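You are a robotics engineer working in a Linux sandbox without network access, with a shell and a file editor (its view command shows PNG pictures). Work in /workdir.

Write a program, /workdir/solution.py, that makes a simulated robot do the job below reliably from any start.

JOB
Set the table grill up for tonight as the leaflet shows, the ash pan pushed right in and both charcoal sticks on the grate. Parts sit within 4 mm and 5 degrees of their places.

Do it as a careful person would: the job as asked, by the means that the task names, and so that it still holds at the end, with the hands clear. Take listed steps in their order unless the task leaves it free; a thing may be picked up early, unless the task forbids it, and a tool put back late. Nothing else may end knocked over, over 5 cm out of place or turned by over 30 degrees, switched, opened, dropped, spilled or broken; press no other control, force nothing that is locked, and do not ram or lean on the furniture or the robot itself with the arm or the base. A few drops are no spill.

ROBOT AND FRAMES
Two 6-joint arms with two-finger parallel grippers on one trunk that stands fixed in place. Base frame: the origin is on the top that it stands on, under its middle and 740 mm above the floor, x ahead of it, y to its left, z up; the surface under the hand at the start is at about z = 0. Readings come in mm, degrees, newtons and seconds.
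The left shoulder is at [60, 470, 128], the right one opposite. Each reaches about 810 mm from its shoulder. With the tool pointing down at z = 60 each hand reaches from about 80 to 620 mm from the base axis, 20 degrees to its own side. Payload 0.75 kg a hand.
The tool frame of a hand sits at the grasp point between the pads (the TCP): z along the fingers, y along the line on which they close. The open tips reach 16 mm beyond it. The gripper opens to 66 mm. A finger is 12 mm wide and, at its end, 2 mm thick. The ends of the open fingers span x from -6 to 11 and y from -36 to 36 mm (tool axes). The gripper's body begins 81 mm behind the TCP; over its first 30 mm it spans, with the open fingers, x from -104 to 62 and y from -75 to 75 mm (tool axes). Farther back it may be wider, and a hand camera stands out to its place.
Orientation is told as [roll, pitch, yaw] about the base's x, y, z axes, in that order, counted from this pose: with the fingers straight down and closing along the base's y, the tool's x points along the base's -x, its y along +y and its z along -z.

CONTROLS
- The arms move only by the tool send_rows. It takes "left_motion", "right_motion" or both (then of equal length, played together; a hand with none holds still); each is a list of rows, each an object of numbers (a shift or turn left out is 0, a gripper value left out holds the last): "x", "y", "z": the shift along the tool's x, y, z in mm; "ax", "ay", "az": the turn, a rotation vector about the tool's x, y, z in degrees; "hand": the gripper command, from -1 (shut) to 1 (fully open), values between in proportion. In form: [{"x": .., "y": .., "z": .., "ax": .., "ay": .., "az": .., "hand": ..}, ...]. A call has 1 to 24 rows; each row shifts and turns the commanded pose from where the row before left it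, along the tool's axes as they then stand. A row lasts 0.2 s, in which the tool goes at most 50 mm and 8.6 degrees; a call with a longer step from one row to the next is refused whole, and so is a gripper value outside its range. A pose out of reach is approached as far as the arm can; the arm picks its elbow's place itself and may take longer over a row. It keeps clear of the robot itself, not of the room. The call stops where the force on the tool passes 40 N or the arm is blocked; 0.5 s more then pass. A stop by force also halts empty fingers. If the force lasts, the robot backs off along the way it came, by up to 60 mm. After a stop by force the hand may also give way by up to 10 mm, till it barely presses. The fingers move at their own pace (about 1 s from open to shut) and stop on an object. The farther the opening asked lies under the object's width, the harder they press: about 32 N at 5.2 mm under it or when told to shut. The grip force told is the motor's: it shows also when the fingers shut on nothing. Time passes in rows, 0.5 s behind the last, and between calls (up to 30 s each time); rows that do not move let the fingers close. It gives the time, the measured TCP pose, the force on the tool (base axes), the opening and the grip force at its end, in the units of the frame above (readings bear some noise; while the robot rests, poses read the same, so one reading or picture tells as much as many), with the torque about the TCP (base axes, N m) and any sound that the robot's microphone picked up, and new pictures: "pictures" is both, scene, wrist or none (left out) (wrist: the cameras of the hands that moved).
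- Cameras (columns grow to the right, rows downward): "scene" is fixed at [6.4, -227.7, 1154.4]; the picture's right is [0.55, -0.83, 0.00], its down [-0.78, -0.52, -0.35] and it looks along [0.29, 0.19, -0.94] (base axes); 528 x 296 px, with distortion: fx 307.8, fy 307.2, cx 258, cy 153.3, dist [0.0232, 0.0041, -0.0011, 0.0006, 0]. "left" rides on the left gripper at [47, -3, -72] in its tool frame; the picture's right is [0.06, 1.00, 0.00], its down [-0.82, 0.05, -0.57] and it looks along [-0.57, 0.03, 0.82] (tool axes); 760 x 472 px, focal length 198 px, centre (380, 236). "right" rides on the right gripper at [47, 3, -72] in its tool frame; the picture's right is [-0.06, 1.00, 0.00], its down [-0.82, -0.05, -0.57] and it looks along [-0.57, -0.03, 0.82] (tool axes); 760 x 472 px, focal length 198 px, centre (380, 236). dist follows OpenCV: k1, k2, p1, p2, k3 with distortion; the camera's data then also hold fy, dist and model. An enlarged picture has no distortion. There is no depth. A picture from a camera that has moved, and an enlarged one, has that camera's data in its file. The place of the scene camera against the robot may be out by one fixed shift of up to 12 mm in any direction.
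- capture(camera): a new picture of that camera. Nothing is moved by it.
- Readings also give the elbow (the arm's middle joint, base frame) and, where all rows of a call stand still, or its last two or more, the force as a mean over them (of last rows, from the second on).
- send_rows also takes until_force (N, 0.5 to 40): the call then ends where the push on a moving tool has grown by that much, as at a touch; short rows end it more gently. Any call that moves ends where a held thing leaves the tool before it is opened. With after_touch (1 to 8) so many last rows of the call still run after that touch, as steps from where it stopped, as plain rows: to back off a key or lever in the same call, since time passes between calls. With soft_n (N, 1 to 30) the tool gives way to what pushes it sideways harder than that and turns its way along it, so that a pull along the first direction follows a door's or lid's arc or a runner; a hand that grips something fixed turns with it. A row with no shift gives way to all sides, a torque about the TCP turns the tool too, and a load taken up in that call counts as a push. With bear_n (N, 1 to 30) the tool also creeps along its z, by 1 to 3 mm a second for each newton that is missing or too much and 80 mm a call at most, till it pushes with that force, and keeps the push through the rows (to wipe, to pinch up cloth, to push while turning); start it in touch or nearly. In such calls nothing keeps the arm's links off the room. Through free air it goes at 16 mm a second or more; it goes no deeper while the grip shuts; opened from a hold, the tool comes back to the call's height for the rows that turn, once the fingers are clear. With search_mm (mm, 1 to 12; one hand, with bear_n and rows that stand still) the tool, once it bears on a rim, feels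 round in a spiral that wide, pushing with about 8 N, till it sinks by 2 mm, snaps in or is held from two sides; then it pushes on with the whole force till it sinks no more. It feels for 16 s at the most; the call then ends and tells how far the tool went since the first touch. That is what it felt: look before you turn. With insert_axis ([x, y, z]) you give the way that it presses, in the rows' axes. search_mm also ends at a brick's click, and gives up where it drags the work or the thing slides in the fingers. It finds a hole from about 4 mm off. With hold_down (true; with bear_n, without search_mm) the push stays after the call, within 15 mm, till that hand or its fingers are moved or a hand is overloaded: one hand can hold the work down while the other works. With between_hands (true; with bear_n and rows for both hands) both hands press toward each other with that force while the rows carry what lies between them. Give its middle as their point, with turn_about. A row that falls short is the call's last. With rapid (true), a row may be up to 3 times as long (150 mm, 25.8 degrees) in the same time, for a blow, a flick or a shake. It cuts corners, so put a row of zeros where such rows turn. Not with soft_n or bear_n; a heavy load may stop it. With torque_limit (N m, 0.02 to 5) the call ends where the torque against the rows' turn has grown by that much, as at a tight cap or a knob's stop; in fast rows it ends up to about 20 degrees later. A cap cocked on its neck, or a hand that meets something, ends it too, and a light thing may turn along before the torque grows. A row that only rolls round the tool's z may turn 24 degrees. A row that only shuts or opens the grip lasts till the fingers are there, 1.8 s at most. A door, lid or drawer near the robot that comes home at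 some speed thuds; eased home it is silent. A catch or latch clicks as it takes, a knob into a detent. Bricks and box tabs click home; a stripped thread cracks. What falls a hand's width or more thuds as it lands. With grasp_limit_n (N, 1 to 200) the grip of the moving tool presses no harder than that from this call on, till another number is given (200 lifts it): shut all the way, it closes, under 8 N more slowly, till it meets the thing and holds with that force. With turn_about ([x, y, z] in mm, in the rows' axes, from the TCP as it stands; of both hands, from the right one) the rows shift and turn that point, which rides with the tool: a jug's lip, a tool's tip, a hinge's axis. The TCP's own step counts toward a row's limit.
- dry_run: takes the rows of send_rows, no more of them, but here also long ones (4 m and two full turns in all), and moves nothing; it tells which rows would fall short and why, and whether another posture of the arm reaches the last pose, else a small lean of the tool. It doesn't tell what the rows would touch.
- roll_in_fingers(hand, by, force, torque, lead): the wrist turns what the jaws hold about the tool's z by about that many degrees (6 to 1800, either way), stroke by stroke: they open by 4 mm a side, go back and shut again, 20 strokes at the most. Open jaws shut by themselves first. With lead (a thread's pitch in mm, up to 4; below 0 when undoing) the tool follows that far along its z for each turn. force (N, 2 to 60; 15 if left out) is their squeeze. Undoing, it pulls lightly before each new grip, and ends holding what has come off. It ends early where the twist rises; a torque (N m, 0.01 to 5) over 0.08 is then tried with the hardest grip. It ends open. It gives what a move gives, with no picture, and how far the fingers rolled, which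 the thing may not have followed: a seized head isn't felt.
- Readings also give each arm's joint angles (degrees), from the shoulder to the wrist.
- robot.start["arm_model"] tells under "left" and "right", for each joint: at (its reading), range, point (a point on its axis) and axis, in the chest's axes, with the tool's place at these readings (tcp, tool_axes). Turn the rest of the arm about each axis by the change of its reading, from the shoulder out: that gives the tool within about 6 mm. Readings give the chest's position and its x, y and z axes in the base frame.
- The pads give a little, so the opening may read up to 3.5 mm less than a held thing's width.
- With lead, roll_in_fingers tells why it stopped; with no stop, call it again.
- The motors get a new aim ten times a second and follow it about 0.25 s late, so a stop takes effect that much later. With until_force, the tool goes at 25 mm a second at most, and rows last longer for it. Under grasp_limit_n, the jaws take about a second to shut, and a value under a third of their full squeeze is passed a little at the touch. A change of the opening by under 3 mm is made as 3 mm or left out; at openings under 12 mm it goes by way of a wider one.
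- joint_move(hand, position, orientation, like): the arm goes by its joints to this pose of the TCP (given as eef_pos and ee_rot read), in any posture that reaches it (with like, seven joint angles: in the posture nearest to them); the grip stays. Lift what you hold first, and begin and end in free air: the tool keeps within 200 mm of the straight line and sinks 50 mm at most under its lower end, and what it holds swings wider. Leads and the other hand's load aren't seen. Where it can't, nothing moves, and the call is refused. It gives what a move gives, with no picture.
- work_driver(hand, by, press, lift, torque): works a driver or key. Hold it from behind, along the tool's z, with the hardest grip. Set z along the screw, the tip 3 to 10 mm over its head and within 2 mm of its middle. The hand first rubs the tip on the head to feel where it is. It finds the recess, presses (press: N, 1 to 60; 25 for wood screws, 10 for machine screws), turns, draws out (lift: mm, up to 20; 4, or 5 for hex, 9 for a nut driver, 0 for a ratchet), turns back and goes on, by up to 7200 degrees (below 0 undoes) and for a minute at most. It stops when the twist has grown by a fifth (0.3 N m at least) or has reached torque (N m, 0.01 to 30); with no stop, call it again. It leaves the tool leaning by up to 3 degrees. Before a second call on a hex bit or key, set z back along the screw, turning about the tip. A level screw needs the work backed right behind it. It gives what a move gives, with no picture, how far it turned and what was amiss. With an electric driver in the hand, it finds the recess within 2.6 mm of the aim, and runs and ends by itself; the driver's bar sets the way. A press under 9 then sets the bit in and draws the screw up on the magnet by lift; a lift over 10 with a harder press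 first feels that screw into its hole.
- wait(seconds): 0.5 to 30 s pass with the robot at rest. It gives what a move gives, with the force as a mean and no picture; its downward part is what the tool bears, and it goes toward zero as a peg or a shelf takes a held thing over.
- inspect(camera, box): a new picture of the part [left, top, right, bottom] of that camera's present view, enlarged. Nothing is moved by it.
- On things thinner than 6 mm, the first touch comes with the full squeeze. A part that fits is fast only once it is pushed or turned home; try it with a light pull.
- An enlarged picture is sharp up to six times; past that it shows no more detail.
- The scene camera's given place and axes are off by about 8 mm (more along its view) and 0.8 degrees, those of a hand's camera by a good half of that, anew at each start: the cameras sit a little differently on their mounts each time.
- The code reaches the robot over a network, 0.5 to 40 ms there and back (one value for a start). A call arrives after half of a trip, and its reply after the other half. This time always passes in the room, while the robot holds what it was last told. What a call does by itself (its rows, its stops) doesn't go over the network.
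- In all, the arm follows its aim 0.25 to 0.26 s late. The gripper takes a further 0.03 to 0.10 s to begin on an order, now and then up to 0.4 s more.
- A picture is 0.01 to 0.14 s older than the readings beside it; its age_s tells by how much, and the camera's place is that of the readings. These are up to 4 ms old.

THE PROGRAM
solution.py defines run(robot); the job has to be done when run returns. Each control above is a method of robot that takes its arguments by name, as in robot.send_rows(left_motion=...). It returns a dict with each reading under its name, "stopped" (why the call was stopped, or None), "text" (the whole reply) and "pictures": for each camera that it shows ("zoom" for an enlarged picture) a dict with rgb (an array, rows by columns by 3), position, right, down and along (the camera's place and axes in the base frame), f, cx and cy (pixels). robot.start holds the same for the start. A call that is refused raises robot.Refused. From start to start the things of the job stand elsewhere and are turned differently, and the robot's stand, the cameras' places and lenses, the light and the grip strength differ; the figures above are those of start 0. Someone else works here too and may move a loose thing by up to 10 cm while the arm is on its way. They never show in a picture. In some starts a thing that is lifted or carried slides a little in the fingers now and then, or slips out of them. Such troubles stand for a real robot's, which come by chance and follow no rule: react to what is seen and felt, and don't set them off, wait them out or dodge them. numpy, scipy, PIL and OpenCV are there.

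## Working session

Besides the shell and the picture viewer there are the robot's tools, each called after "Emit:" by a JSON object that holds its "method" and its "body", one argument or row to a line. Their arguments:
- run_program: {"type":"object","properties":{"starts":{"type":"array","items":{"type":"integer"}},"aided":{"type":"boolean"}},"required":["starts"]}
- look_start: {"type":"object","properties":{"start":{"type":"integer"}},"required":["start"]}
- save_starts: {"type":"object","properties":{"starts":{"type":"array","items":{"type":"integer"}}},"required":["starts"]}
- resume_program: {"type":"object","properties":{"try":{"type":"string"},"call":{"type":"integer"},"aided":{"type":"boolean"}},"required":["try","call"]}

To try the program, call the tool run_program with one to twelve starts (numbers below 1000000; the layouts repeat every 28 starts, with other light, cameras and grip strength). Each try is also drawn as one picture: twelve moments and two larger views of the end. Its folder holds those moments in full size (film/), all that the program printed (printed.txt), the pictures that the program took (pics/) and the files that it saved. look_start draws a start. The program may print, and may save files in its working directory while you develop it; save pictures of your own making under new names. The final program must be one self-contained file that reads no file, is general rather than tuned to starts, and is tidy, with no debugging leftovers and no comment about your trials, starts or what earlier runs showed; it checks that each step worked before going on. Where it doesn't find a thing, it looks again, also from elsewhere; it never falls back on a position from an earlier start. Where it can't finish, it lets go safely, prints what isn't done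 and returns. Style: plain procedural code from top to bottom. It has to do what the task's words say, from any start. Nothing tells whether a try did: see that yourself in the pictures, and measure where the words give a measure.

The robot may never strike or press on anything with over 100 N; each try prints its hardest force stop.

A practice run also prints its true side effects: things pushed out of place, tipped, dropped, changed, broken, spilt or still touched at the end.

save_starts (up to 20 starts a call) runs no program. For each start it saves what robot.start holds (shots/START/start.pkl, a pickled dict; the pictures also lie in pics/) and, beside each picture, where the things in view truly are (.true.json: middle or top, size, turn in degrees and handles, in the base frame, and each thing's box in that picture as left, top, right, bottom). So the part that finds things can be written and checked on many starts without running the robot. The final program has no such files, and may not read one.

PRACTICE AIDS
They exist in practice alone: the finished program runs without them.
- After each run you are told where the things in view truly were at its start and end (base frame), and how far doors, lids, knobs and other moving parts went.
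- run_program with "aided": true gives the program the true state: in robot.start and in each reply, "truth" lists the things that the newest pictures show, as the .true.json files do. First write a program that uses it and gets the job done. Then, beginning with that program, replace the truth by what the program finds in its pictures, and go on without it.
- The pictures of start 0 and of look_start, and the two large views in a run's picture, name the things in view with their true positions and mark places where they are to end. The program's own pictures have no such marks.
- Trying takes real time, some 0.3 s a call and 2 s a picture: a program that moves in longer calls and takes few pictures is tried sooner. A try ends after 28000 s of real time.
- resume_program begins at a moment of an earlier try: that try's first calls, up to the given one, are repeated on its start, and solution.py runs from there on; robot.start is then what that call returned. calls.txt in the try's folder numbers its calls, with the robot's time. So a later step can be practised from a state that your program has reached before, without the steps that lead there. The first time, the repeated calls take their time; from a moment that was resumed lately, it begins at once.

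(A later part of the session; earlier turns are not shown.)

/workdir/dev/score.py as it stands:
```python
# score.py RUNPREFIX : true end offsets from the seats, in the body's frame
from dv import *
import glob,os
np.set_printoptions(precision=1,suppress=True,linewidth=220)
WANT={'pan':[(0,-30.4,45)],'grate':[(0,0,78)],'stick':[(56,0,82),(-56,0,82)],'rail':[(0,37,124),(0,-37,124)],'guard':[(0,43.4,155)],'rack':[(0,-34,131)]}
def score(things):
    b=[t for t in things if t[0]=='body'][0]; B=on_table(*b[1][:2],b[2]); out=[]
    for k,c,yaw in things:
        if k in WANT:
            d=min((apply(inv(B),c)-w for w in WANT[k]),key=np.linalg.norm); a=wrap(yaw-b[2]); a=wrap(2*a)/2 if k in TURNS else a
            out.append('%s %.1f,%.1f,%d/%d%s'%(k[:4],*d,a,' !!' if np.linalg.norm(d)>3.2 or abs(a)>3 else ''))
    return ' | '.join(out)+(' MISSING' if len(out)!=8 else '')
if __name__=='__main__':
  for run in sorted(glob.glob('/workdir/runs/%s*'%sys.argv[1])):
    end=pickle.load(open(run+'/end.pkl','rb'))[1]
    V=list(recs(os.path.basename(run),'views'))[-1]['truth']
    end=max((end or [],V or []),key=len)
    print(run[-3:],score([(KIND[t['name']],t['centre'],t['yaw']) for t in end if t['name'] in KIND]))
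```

Emit:
{"method": "run_program", "body": {
  "starts": [358,340,339,344,345,338,353,352,336,335],
  "aided": false
}}

```text
start 358: the program ran to its end; ended at 1262 s after 721 calls; force stops 0; side effects: none; picture: runs/037_start358/film.png
truly, at the start (base frame, mm): table grill body middle [475.0, 102.0, 73.0], turned 83.0 degrees; ash pan middle [156.0, -202.0, 17.0], turned -104.0 degrees; fire grate middle [397.0, 369.0, 20.0], turned 90.0 degrees; charcoal stick middle [110.0, 31.0, 16.0], turned -125.0 degrees; steel rail middle [284.0, -175.0, 7.0], turned 96.0 degrees; charcoal stick middle [343.0, -373.0, 16.0], turned 148.0 degrees; steel rail middle [421.0, -172.0, 7.0], turned -87.0 degrees; wind guard middle [515.0, -190.0, 30.0], turned -101.0 degrees; grill rack middle [169.0, 275.0, 12.0], turned -57.0 degrees; leaflet middle [566.0, 467.0, 133.0], turned -88.0 degrees
truly, at the end (base frame, mm): table grill body middle [269.0, -68.0, 73.0], turned 58.0 degrees; ash pan middle [296.0, -84.0, 45.0], turned 57.0 degrees; fire grate middle [269.0, -68.0, 78.0], turned 57.0 degrees; charcoal stick middle [239.0, -117.0, 82.0], turned -122.0 degrees; steel rail middle [239.0, -48.0, 124.0], turned 57.0 degrees; charcoal stick middle [299.0, -19.0, 82.0], turned 57.0 degrees; steel rail middle [301.0, -86.0, 124.0], turned -122.0 degrees; wind guard middle [232.0, -45.0, 155.0], turned 58.0 degrees; grill rack middle [297.0, -86.0, 131.0], turned 58.0 degrees; leaflet middle [566.0, 467.0, 133.0], turned -88.0 degrees
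Trying again: the right arm was stopped in row 6 (right hand): the held thing left the tool.
Trying again: the right arm was stopped in row 4 (right hand): the held thing left the tool.
The grill is set up.

start 340: the program ran to its end; ended at 996 s after 550 calls; force stops 0; side effects: none; picture: runs/037_start340/film.png
truly, at the start (base frame, mm): table grill body middle [578.0, -90.0, 73.0], turned 152.0 degrees; ash pan middle [279.0, -402.0, 17.0], turned -92.0 degrees; fire grate middle [475.0, 243.0, 20.0], turned 80.0 degrees; charcoal stick middle [315.0, -250.0, 16.0], turned -123.0 degrees; steel rail middle [394.0, -324.0, 7.0], turned -94.0 degrees; charcoal stick middle [318.0, -574.0, 16.0], turned -3.0 degrees; steel rail middle [452.0, -419.0, 7.0], turned 85.0 degrees; wind guard middle [563.0, -388.0, 30.0], turned -75.0 degrees; grill rack middle [232.0, 101.0, 12.0], turned -49.0 degrees; leaflet middle [674.0, 281.0, 133.0], turned -89.0 degrees
truly, at the end (base frame, mm): table grill body middle [369.0, 5.0, 73.0], turned -178.0 degrees; ash pan middle [368.0, 37.0, 45.0], turned -178.0 degrees; fire grate middle [369.0, 5.0, 78.0], turned 2.0 degrees; charcoal stick middle [312.0, 4.0, 82.0], turned 2.0 degrees; steel rail middle [368.0, 42.0, 124.0], turned -178.0 degrees; charcoal stick middle [425.0, 6.0, 82.0], turned 1.0 degrees; steel rail middle [370.0, -31.0, 124.0], turned 2.0 degrees; wind guard middle [370.0, -38.0, 155.0], turned -179.0 degrees; grill rack middle [368.0, 39.0, 131.0], turned -179.0 degrees
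The grill is set up.

start 339: the program ran to its end; ended at 1104 s after 622 calls; force stops 0; side effects: none; picture: runs/037_start339/film.png
truly, at the start (base frame, mm): table grill body middle [499.0, 115.0, 73.0], turned 177.0 degrees; ash pan middle [171.0, -251.0, 17.0], turned -100.0 degrees; fire grate middle [462.0, 334.0, 20.0], turned -93.0 degrees; charcoal stick middle [279.0, -132.0, 16.0], turned 99.0 degrees; steel rail middle [258.0, 26.0, 7.0], turned -55.0 degrees; charcoal stick middle [271.0, -432.0, 16.0], turned 22.0 degrees; steel rail middle [415.0, -267.0, 7.0], turned -86.0 degrees; wind guard middle [552.0, -189.0, 30.0], turned -78.0 degrees; grill rack middle [277.0, 346.0, 12.0], turned -5.0 degrees; leaflet middle [629.0, 430.0, 133.0], turned -90.0 degrees
truly, at the end (base frame, mm): table grill body middle [296.0, 10.0, 73.0], turned -154.0 degrees; ash pan middle [284.0, 39.0, 45.0], turned -154.0 degrees; fire grate middle [297.0, 9.0, 78.0], turned -154.0 degrees; charcoal stick middle [246.0, -14.0, 82.0], turned -154.0 degrees; steel rail middle [280.0, 43.0, 124.0], turned 26.0 degrees; charcoal stick middle [347.0, 34.0, 82.0], turned 26.0 degrees; steel rail middle [314.0, -23.0, 124.0], turned -154.0 degrees; wind guard middle [316.0, -28.0, 155.0], turned -154.0 degrees; grill rack middle [281.0, 40.0, 131.0], turned -154.0 degrees
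Trying again: the left arm was stopped in row 12 (left hand): the held thing left the tool.
Trying again: the pan is not where it should be.
The grill is set up.

start 344: the program ran to its end; ended at 906 s after 545 calls; force stops 0; side effects: none; picture: runs/037_start344/film.png
truly, at the start (base frame, mm): table grill body middle [409.0, 6.0, 73.0], turned 117.0 degrees; ash pan middle [-35.0, -232.0, 17.0], turned 19.0 degrees; fire grate middle [412.0, 292.0, 20.0], turned -90.0 degrees; charcoal stick middle [153.0, -139.0, 16.0], turned -116.0 degrees; steel rail middle [259.0, -159.0, 7.0], turned -88.0 degrees; charcoal stick middle [223.0, -444.0, 16.0], turned 102.0 degrees; steel rail middle [367.0, -281.0, 7.0], turned -96.0 degrees; wind guard middle [466.0, -292.0, 30.0], turned -80.0 degrees; grill rack middle [240.0, 276.0, 12.0], turned 179.0 degrees; leaflet middle [576.0, 396.0, 133.0], turned -90.0 degrees
truly, at the end (base frame, mm): table grill body middle [283.0, -35.0, 73.0], turned 146.0 degrees; ash pan middle [302.0, -10.0, 45.0], turned 146.0 degrees; fire grate middle [283.0, -34.0, 78.0], turned 146.0 degrees; charcoal stick middle [328.0, -69.0, 82.0], turned -35.0 degrees; steel rail middle [262.0, -66.0, 124.0], turned 146.0 degrees; charcoal stick middle [237.0, -4.0, 82.0], turned 145.0 degrees; steel rail middle [304.0, -6.0, 124.0], turned 146.0 degrees; wind guard middle [258.0, -72.0, 155.0], turned 146.0 degrees; grill rack middle [300.0, -7.0, 131.0], turned 145.0 degrees; leaflet middle [576.0, 396.0, 133.0], turned -90.0 degrees
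The grill is set up.

start 345: the program ran to its end; ended at 884 s after 508 calls; force stops 0; side effects: none; picture: runs/037_start345/film.png
truly, at the start (base frame, mm): table grill body middle [514.0, -64.0, 73.0], turned 25.0 degrees; ash pan middle [236.0, -346.0, 17.0], turned -97.0 degrees; fire grate middle [482.0, 264.0, 20.0], turned -73.0 degrees; charcoal stick middle [194.0, -226.0, 16.0], turned -102.0 degrees; steel rail middle [407.0, -361.0, 7.0], turned -88.0 degrees; charcoal stick middle [342.0, -579.0, 16.0], turned -35.0 degrees; steel rail middle [469.0, -373.0, 7.0], turned -91.0 degrees; wind guard middle [586.0, -335.0, 30.0], turned -75.0 degrees; grill rack middle [134.0, 201.0, 12.0], turned 156.0 degrees
truly, at the end (base frame, mm): table grill body middle [359.0, -32.0, 73.0], turned 7.0 degrees; ash pan middle [364.0, -63.0, 45.0], turned 7.0 degrees; fire grate middle [360.0, -32.0, 78.0], turned -173.0 degrees; charcoal stick middle [304.0, -40.0, 82.0], turned 7.0 degrees; steel rail middle [364.0, -68.0, 124.0], turned -173.0 degrees; charcoal stick middle [415.0, -25.0, 82.0], turned -173.0 degrees; steel rail middle [353.0, 4.0, 124.0], turned -173.0 degrees; wind guard middle [353.0, 11.0, 155.0], turned 7.0 degrees; grill rack middle [362.0, -65.0, 131.0], turned 7.0 degrees
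Trying again: the pan is not where it should be.
The grill is set up.

start 338: the program ran to its end; ended at 1136 s after 628 calls; force stops 0; side effects: none; picture: runs/037_start338/film.png
truly, at the start (base frame, mm): table grill body middle [556.0, -102.0, 73.0], turned 30.0 degrees; ash pan middle [300.0, -395.0, 17.0], turned -98.0 degrees; fire grate middle [471.0, 225.0, 20.0], turned -85.0 degrees; charcoal stick middle [194.0, -217.0, 16.0], turned -89.0 degrees; steel rail middle [332.0, -77.0, 7.0], turned -99.0 degrees; charcoal stick middle [239.0, -608.0, 16.0], turned 66.0 degrees; steel rail middle [650.0, -376.0, 7.0], turned -130.0 degrees; wind guard middle [500.0, -408.0, 30.0], turned -88.0 degrees; grill rack middle [205.0, 206.0, 12.0], turned -58.0 degrees; leaflet middle [655.0, 257.0, 133.0], turned -92.0 degrees
truly, at the end (base frame, mm): table grill body middle [466.0, -188.0, 73.0], turned 10.0 degrees; ash pan middle [470.0, -219.0, 45.0], turned 10.0 degrees; fire grate middle [466.0, -188.0, 78.0], turned -170.0 degrees; charcoal stick middle [409.0, -198.0, 82.0], turned 10.0 degrees; steel rail middle [473.0, -223.0, 124.0], turned -170.0 degrees; charcoal stick middle [521.0, -179.0, 82.0], turned 10.0 degrees; steel rail middle [459.0, -151.0, 124.0], turned -170.0 degrees; wind guard middle [457.0, -145.0, 155.0], turned 10.0 degrees; grill rack middle [471.0, -221.0, 131.0], turned 10.0 degrees
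Trying again: the right arm was stopped in row 3 (right hand): the held thing left the tool.
Trying again: the left arm was stopped in row 4 (left hand): the held thing left the tool.
The grill is set up.

start 353: the program ran to its end; ended at 1446 s after 844 calls; force stops 0; side effects: none; picture: runs/037_start353/film.png
truly, at the start (base frame, mm): table grill body middle [603.0, 203.0, 73.0], turned -154.0 degrees; ash pan middle [222.0, -98.0, 17.0], turned -77.0 degrees; fire grate middle [457.0, 484.0, 20.0], turned -69.0 degrees; charcoal stick middle [253.0, 16.0, 16.0], turned -87.0 degrees; steel rail middle [374.0, 196.0, 7.0], turned -98.0 degrees; charcoal stick middle [432.0, -264.0, 16.0], turned -117.0 degrees; steel rail middle [466.0, -52.0, 7.0], turned -86.0 degrees; wind guard middle [590.0, -95.0, 30.0], turned -88.0 degrees; grill rack middle [172.0, 180.0, 12.0], turned -81.0 degrees
truly, at the end (base frame, mm): table grill body middle [489.0, 207.0, 73.0], turned -164.0 degrees; ash pan middle [482.0, 238.0, 45.0], turned -164.0 degrees; fire grate middle [489.0, 207.0, 78.0], turned -164.0 degrees; charcoal stick middle [434.0, 193.0, 82.0], turned 16.0 degrees; steel rail middle [499.0, 171.0, 124.0], turned 16.0 degrees; charcoal stick middle [543.0, 222.0, 82.0], turned -164.0 degrees; steel rail middle [480.0, 243.0, 124.0], turned 15.0 degrees; wind guard middle [501.0, 165.0, 155.0], turned -164.0 degrees; grill rack middle [479.0, 239.0, 131.0], turned -165.0 degrees
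Trying again: the pan is not where it should be.
Trying again: the stick 2 did not go in.
Trying again: the left arm was stopped in row 6 (left hand): the held thing left the tool.
Trying again: the left arm was stopped in row 15 (left hand): the held thing left the tool.
The grill is set up.

start 352: the program ran to its end; ended at 872 s after 503 calls; force stops 0; side effects: none; picture: runs/037_start352/film.png
truly, at the start (base frame, mm): table grill body middle [470.0, 16.0, 73.0], turned 173.0 degrees; ash pan middle [242.0, -286.0, 17.0], turned -70.0 degrees; fire grate middle [476.0, 336.0, 20.0], turned -86.0 degrees; charcoal stick middle [259.0, -58.0, 16.0], turned -40.0 degrees; steel rail middle [681.0, -209.0, 7.0], turned 99.0 degrees; charcoal stick middle [396.0, -518.0, 16.0], turned 53.0 degrees; steel rail middle [388.0, -210.0, 7.0], turned -94.0 degrees; wind guard middle [534.0, -310.0, 30.0], turned -93.0 degrees; grill rack middle [159.0, 211.0, 12.0], turned 98.0 degrees; leaflet middle [669.0, 354.0, 133.0], turned -89.0 degrees
truly, at the end (base frame, mm): table grill body middle [337.0, 15.0, 73.0], turned -172.0 degrees; ash pan middle [333.0, 46.0, 45.0], turned -172.0 degrees; fire grate middle [338.0, 15.0, 78.0], turned -172.0 degrees; charcoal stick middle [394.0, 23.0, 82.0], turned 8.0 degrees; steel rail middle [343.0, -21.0, 124.0], turned -172.0 degrees; charcoal stick middle [282.0, 7.0, 82.0], turned -172.0 degrees; steel rail middle [333.0, 51.0, 124.0], turned -172.0 degrees; wind guard middle [343.0, -28.0, 155.0], turned -172.0 degrees; grill rack middle [332.0, 49.0, 131.0], turned -172.0 degrees
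The grill is set up.

start 336: the program ran to its end; ended at 925 s after 579 calls; force stops 0; side effects: none; picture: runs/037_start336/film.png
truly, at the start (base frame, mm): table grill body middle [182.0, 87.0, 73.0], turned -92.0 degrees; ash pan middle [132.0, -275.0, 17.0], turned 145.0 degrees; fire grate middle [491.0, 63.0, 20.0], turned -159.0 degrees; charcoal stick middle [224.0, -108.0, 16.0], turned -104.0 degrees; steel rail middle [324.0, -89.0, 7.0], turned 103.0 degrees; charcoal stick middle [251.0, -451.0, 16.0], turned -154.0 degrees; steel rail middle [397.0, -183.0, 7.0], turned -82.0 degrees; wind guard middle [519.0, -202.0, 30.0], turned -63.0 degrees; grill rack middle [264.0, 373.0, 12.0], turned -124.0 degrees; leaflet middle [586.0, 434.0, 133.0], turned -82.0 degrees
truly, at the end (base frame, mm): table grill body middle [231.0, 69.0, 73.0], turned -118.0 degrees; ash pan middle [202.0, 83.0, 45.0], turned -118.0 degrees; fire grate middle [231.0, 69.0, 78.0], turned -118.0 degrees; charcoal stick middle [204.0, 20.0, 82.0], turned -118.0 degrees; steel rail middle [198.0, 87.0, 124.0], turned 62.0 degrees; charcoal stick middle [256.0, 119.0, 82.0], turned -118.0 degrees; steel rail middle [263.0, 53.0, 124.0], turned -118.0 degrees; wind guard middle [269.0, 49.0, 155.0], turned -118.0 degrees; grill rack middle [202.0, 85.0, 131.0], turned -118.0 degrees; leaflet middle [586.0, 434.0, 133.0], turned -82.0 degrees
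The grill is set up.

start 335: the program ran to its end; ended at 790 s after 451 calls; force stops 0; side effects: none; picture: runs/037_start335/film.png
truly, at the start (base frame, mm): table grill body middle [395.0, -59.0, 73.0], turned -4.0 degrees; ash pan middle [290.0, -394.0, 17.0], turned -88.0 degrees; fire grate middle [501.0, 235.0, 20.0], turned -88.0 degrees; charcoal stick middle [232.0, -191.0, 16.0], turned -69.0 degrees; steel rail middle [426.0, -447.0, 7.0], turned -102.0 degrees; charcoal stick middle [202.0, -574.0, 16.0], turned 82.0 degrees; steel rail middle [641.0, -245.0, 7.0], turned 107.0 degrees; wind guard middle [526.0, -409.0, 30.0], turned -94.0 degrees; grill rack middle [296.0, 266.0, 12.0], turned -140.0 degrees; leaflet middle [679.0, 280.0, 133.0], turned -90.0 degrees
truly, at the end (base frame, mm): table grill body middle [395.0, -59.0, 73.0], turned -4.0 degrees; ash pan middle [392.0, -90.0, 45.0], turned -4.0 degrees; fire grate middle [395.0, -58.0, 78.0], turned 176.0 degrees; charcoal stick middle [339.0, -56.0, 82.0], turned -4.0 degrees; steel rail middle [397.0, -21.0, 124.0], turned 176.0 degrees; charcoal stick middle [451.0, -63.0, 82.0], turned -4.0 degrees; steel rail middle [392.0, -96.0, 124.0], turned -4.0 degrees; wind guard middle [399.0, -15.0, 155.0], turned -4.0 degrees; grill rack middle [392.0, -93.0, 131.0], turned -4.0 degrees
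The grill is set up.
```

```bash
cd /workdir/dev; export OMP_NUM_THREADS=1 OPENBLAS_NUM_THREADS=1; python3 sc2.py <<'E'
358 269 -68 73 58; 296 -84 45 57; 269 -68 78 57; 239 -117 82 -122; 239 -48 124 57; 299 -19 82 57; 301 -86 124 -122; 232 -45 155 58; 297 -86 131 58
340 369 5 73 -178; 368 37 45 -178; 369 5 78 2; 312 4 82 2; 368 42 124 -178; 425 6 82 1; 370 -31 124 2; 370 -38 155 -179; 368 39 131 -179
339 296 10 73 -154; 284 39 45 -154; 297 9 78 -154; 246 -14 82 -154; 280 43 124 26; 347 34 82 26; 314 -23 124 -154; 316 -28 155 -154; 281 40 131 -154
344 283 -35 73 146; 302 -10 45 146; 283 -34 78 146; 328 -69 82 -35; 262 -66 124 146; 237 -4 82 145; 304 -6 124 146; 258 -72 155 146; 300 -7 131 145
345 359 -32 73 7; 364 -63 45 7; 360 -32 78 -173; 304 -40 82 7; 364 -68 124 -173; 415 -25 82 -173; 353 4 124 -173; 353 11 155 7; 362 -65 131 7
338 466 -188 73 10; 470 -219 45 10; 466 -188 78 -170; 409 -198 82 10; 473 -223 124 -170; 521 -179 82 10; 459 -151 124 -170; 457 -145 155 10; 471 -221 131 10
353 489 207 73 -164; 482 238 45 -164; 489 207 78 -164; 434 193 82 16; 499 171 124 16; 543 222 82 -164; 480 243 124 15; 501 165 155 -164; 479 239 131 -165
352 337 15 73 -172; 333 46 45 -172; 338 15 78 -172; 394 23 82 8; 343 -21 124 -172; 282 7 82 -172; 333 51 124 -172; 343 -28 155 -172; 332 49 131 -172
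336 231 69 73 -118; 202 83 45 -118; 231 69 78 -118; 204 20 82 -118; 198 87 124 62; 256 119 82 -118; 263 53 124 -118; 269 49 155 -118; 202 85 131 -118
335 395 -59 73 -4; 392 -90 45 -4; 395 -58 78 176; 339 -56 82 -4; 397 -21 124 176; 451 -63 82 -4; 392 -96 124 -4; 399 -15 155 -4; 392 -93 131 -4
E
cat sc2.py; cd ..; md5sum solution.py; for s in 358 340 339 344 345 338 353 352 336 335; do echo == $s; cat runs/037_start$s/printed.txt; done
```

```text
358 pan 0.7,-1.0,0/-1 | grat 0.0,0.0,0/-1 | stic -1.5,-0.5,0/0 | rail 1.1,-1.0,0/-1 | stic 1.5,0.5,0/-1 | rail 1.7,0.3,0/0 | guar -0.1,0.2,0/0 | rack -0.4,0.7,0/0
340 pan -0.1,-1.6,0/0 | grat 0.0,0.0,0/0 | stic 1.0,-1.0,0/0 | rail -0.3,-0.0,0/0 | stic -0.0,1.0,0/-1 | rail 0.3,-1.0,0/0 | guar 0.5,-0.4,0/-1 | rack -0.2,-0.0,0/-1
339 pan -1.9,-0.9,0/0 | grat -0.5,1.3,0/0 | stic -0.5,-0.3,0/0 | rail -0.1,0.3,0/0 | stic -0.4,0.8,0/0 | rail -1.7,0.6,0/0 | guar -1.3,-0.5,0/0 | rack 0.3,0.5,0/0
344 pan -1.8,-1.0,0/0 | grat 0.6,-0.8,0/0 | stic -0.3,3.0,0/-1 | rail 0.1,0.4,0/0 | stic -0.5,0.0,0/-1 | rail -1.2,1.2,0/0 | guar 0.0,1.3,0/0 | rack 1.6,1.3,0/-1
345 pan 1.2,-1.0,0/0 | grat 1.0,-0.1,0/0 | stic 0.4,-1.2,0/0 | rail 0.6,0.7,0/0 | stic 0.4,0.1,0/0 | rail -1.6,-0.5,0/0 | guar -0.7,0.0,0/0 | rack -1.0,0.9,0/0
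338 pan -1.4,-0.8,0/0 | grat 0.0,0.0,0/0 | stic -1.9,0.0,0/0 | rail 0.8,1.3,0/0 | stic -0.3,-0.7,0/0 | rail -0.5,0.7,0/0 | guar -1.4,0.5,0/0 | rack -0.8,0.6,0/0
353 pan -1.8,-1.3,0/0 | grat 0.0,0.0,0/0 | stic 0.7,-1.7,0/0 | rail 0.3,0.4,0/0 | stic -0.0,0.5,0/0 | rail -1.3,-0.1,0/-1 | guar 0.0,0.3,0/0 | rack 0.8,0.5,0/-1
352 pan -0.4,-0.9,0/0 | grat -1.0,0.1,0/0 | stic -1.6,0.0,0/0 | rail -0.9,-0.5,0/0 | stic -0.4,0.3,0/0 | rail -1.0,0.8,0/0 | guar 0.0,0.0,0/0 | rack 0.2,-0.4,0/0
336 pan 1.3,-1.8,0/0 | grat 0.0,0.0,0/0 | stic -0.1,-0.8,0/0 | rail -0.4,-0.6,0/0 | stic 0.1,-1.4,0/0 | rail -0.9,-1.2,0/0 | guar -0.2,-0.5,0/0 | rack -0.5,0.9,0/0
335 pan -0.8,-0.7,0/0 | grat -0.1,1.0,0/0 | stic -0.1,-0.9,0/0 | rail -0.7,1.0,0/0 | stic 0.1,-0.1,0/0 | rail -0.4,-0.1,0/0 | guar 0.9,0.8,0/0 | rack -0.6,-0.1,0/0
# stdin: start then 9 x (x y z yaw) in the order body pan grate stick rail stick rail guard rack
from score import *
K='body pan grate stick rail stick rail guard rack'.split()
for line in sys.stdin:
    v=[float(x) for x in line.replace(';',' ').split()]
    if v: print(int(v[0]),score([(k,np.array(v[1+4*i:4+4*i]),v[4+4*i]) for i,k in enumerate(K)]))
f9eb1fc221821de088d2991f4285ad6f  solution.py
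== 358
Trying again: the right arm was stopped in row 6 (right hand): the held thing left the tool.
Trying again: the right arm was stopped in row 4 (right hand): the held thing left the tool.
The grill is set up.
== 340
The grill is set up.
== 339
Trying again: the left arm was stopped in row 12 (left hand): the held thing left the tool.
Trying again: the pan is not where it should be.
The grill is set up.
== 344
The grill is set up.
== 345
Trying again: the pan is not where it should be.
The grill is set up.
== 338
Trying again: the right arm was stopped in row 3 (right hand): the held thing left the tool.
Trying again: the left arm was stopped in row 4 (left hand): the held thing left the tool.
The grill is set up.
== 353
Trying again: the pan is not where it should be.
Trying again: the stick 2 did not go in.
Trying again: the left arm was stopped in row 6 (left hand): the held thing left the tool.
Trying again: the left arm was stopped in row 15 (left hand): the held thing left the tool.
The grill is set up.
== 352
The grill is set up.
== 336
The grill is set up.
== 335
The grill is set up.
```

View /workdir/runs/037_start353/film.png

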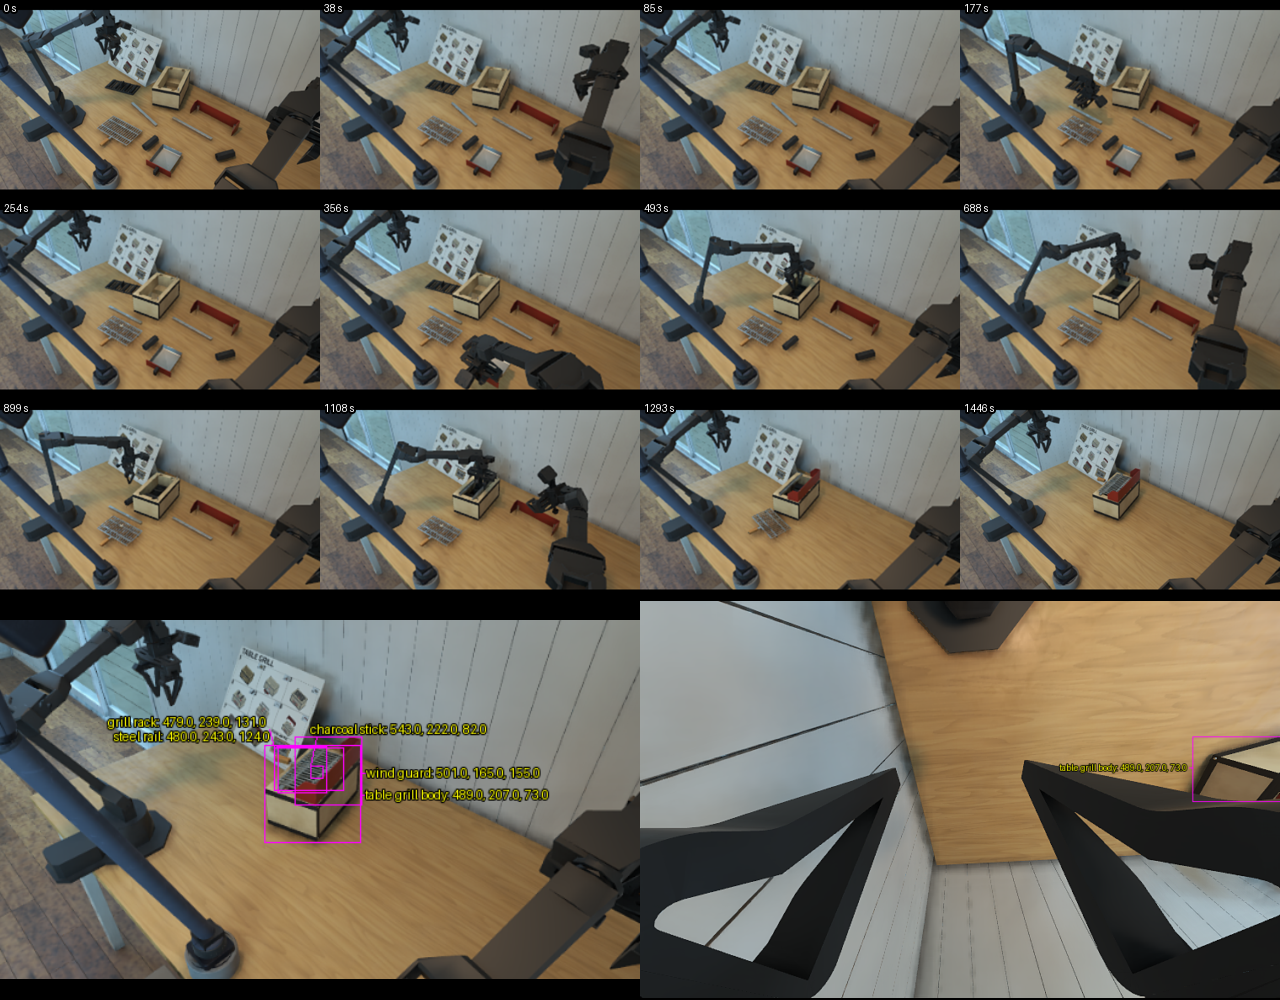

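View /workdir/runs/037_start344/film.png

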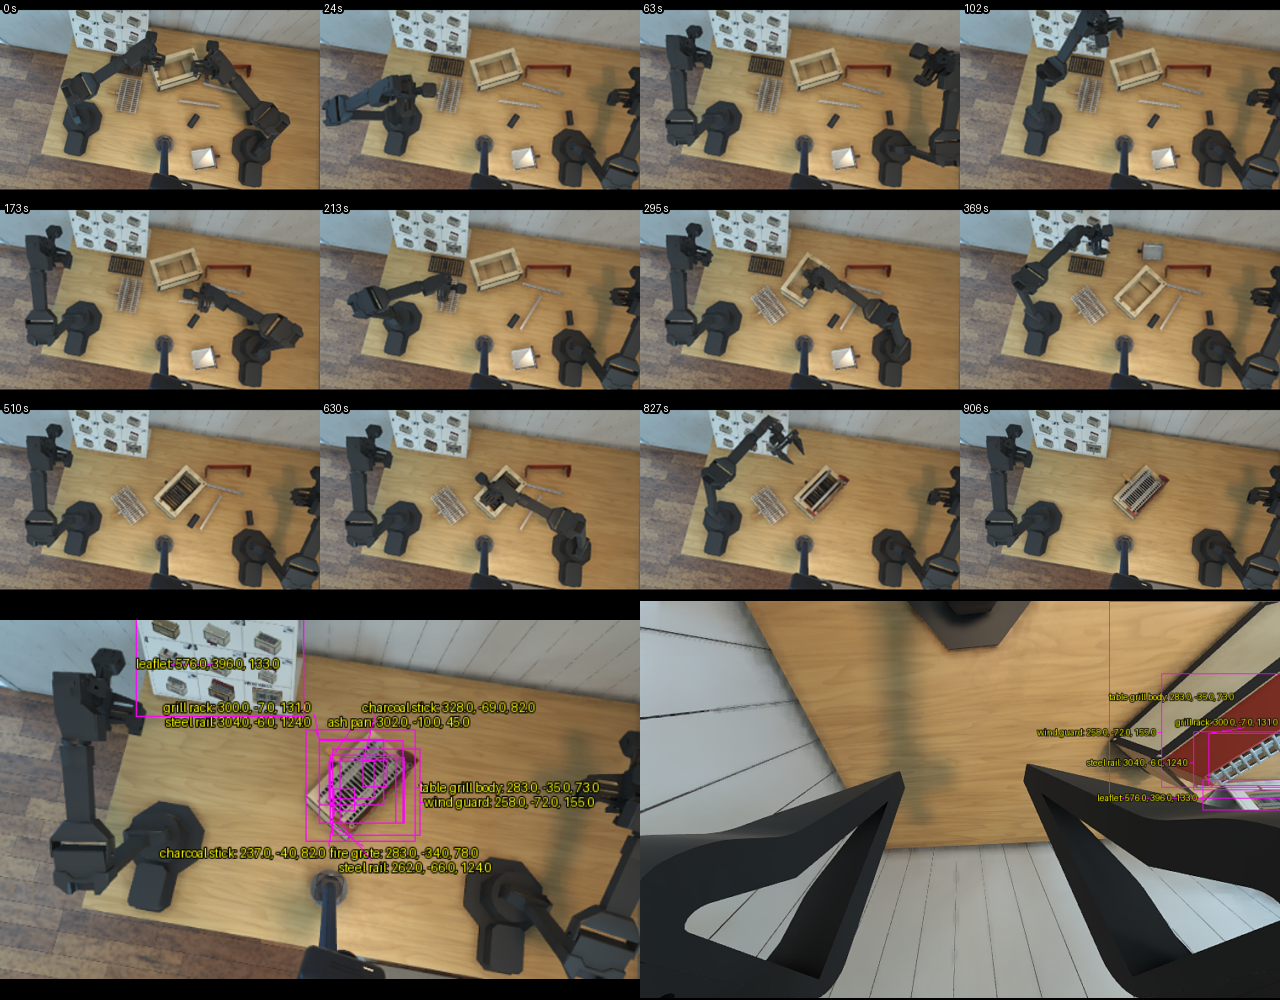

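```bash
cd /workdir; cmp solution.py dev/final_v2.py && echo same; python3 -m py_compile solution.py && echo compiles; grep -nE "^(import|from) " solution.py; grep -niE "pickle|imread|imwrite|np\.(load|save)|truth|#dev|\btrial|earlier run|start [0-9]" solution.py; grep -n "print(" solution.py; sed -n '1,22p' solution.py; tail -60 solution.py
```

```text
same
compiles
7:import contextlib
8:import functools
9:import itertools
11:import cv2
12:import numpy as np
13:from scipy.optimize import least_squares
14:from scipy.spatial import ConvexHull
15:from scipy.spatial.transform import Rotation
2131:            print(f"Trying again: {trouble}.")
2135:    print("Not done: " + ", ".join(loose_parts()) + "." if loose_parts() else "The grill is set up.")
"""Sets the table grill up: ash pan, fire grate, charcoal, rails, wind guard, rack.

All lengths are in mm and all angles in degrees. A pose is a 4 x 4 matrix in the base frame.
Every part has a model whose edges are fitted to the hand cameras' pictures; the hands are
guided by those fits, since the motors' readings alone are too coarse for the parts' clearances.
"""
import contextlib
import functools
import itertools

import cv2
import numpy as np
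from scipy.optimize import least_squares
from scipy.spatial import ConvexHull
from scipy.spatial.transform import Rotation

RNG = np.random.default_rng(0)


class Trouble(Exception):
    """A step did not work; the caller looks again and tries anew."""

        make_way(name)
    else:
        raise Trouble(f"no way was found to bring the {name} to its seat")
    hand, B = plan["hand"], WHERE["body"]
    pick(name, plan)
    seat = put_in(name, plan)
    WHERE[name] = WHERE["body"] @ seat
    if hand_clear([tool_of(hand)], 66, obstacles(WHERE), 4, 0):
        set_jaws(hand, 66)
    views = [look(hand)]
    observe_body(views[0], 3)
    if kind_of(name) in WATCHED:
        views.append(anchored(look(OTHER[hand], ["body", name])))
    if not sits(name, seat, views):
        raise Trouble(f"the {name} does not sit as it should")
    if apart(B, WHERE["body"])[0] < 8 and apart(B, WHERE["body"])[1] < 2.5:
        set_place("body", B)
    return seat


def mount(name):
    seat = lies_in_seat(name)
    if seat is None:
        bring_body_in_reach()
        seat = bring_to_seat(name)
    MOUNTED.append(name)
    WHERE[name] = WHERE["body"] @ seat


def check_grill():
    """Looks the mounted parts over, but for what the rack covers. One that is out of its seat counts as loose again,
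    and so does what lies over it."""
    names = [name for name in MOUNTED if "rack" not in MOUNTED or kind_of(name) not in ("grate", "stick")]
    views = [examine(names)] if names else []
    for name in names:
        if not sits(name, inv(WHERE["body"]) @ WHERE[name], views, 4.2):
            MOUNTED[:] = [other for other in MOUNTED if other != name and kind_of(other) not in OVER.get(kind_of(name), ())]
            raise Trouble(f"the {name} is out of its seat")


def run(robot):
    wake(robot)
    for troubles in range(MOST_TROUBLES):
        try:
            stand_clear()
            if "leaflet" not in WHERE:
                survey(20 * troubles)
            if troubles or any(name not in WHERE for name in PARTS):
                look_over(60)
                check_grill()
            while loose_parts():
                mount(loose_parts()[0])
            check_grill()
            break
        except (Trouble, robot.Refused) as trouble:
            print(f"Trying again: {trouble}.")
    for _ in range(3):
        with contextlib.suppress(Trouble, robot.Refused):
            stand_clear()
    print("Not done: " + ", ".join(loose_parts()) + "." if loose_parts() else "The grill is set up.")
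```

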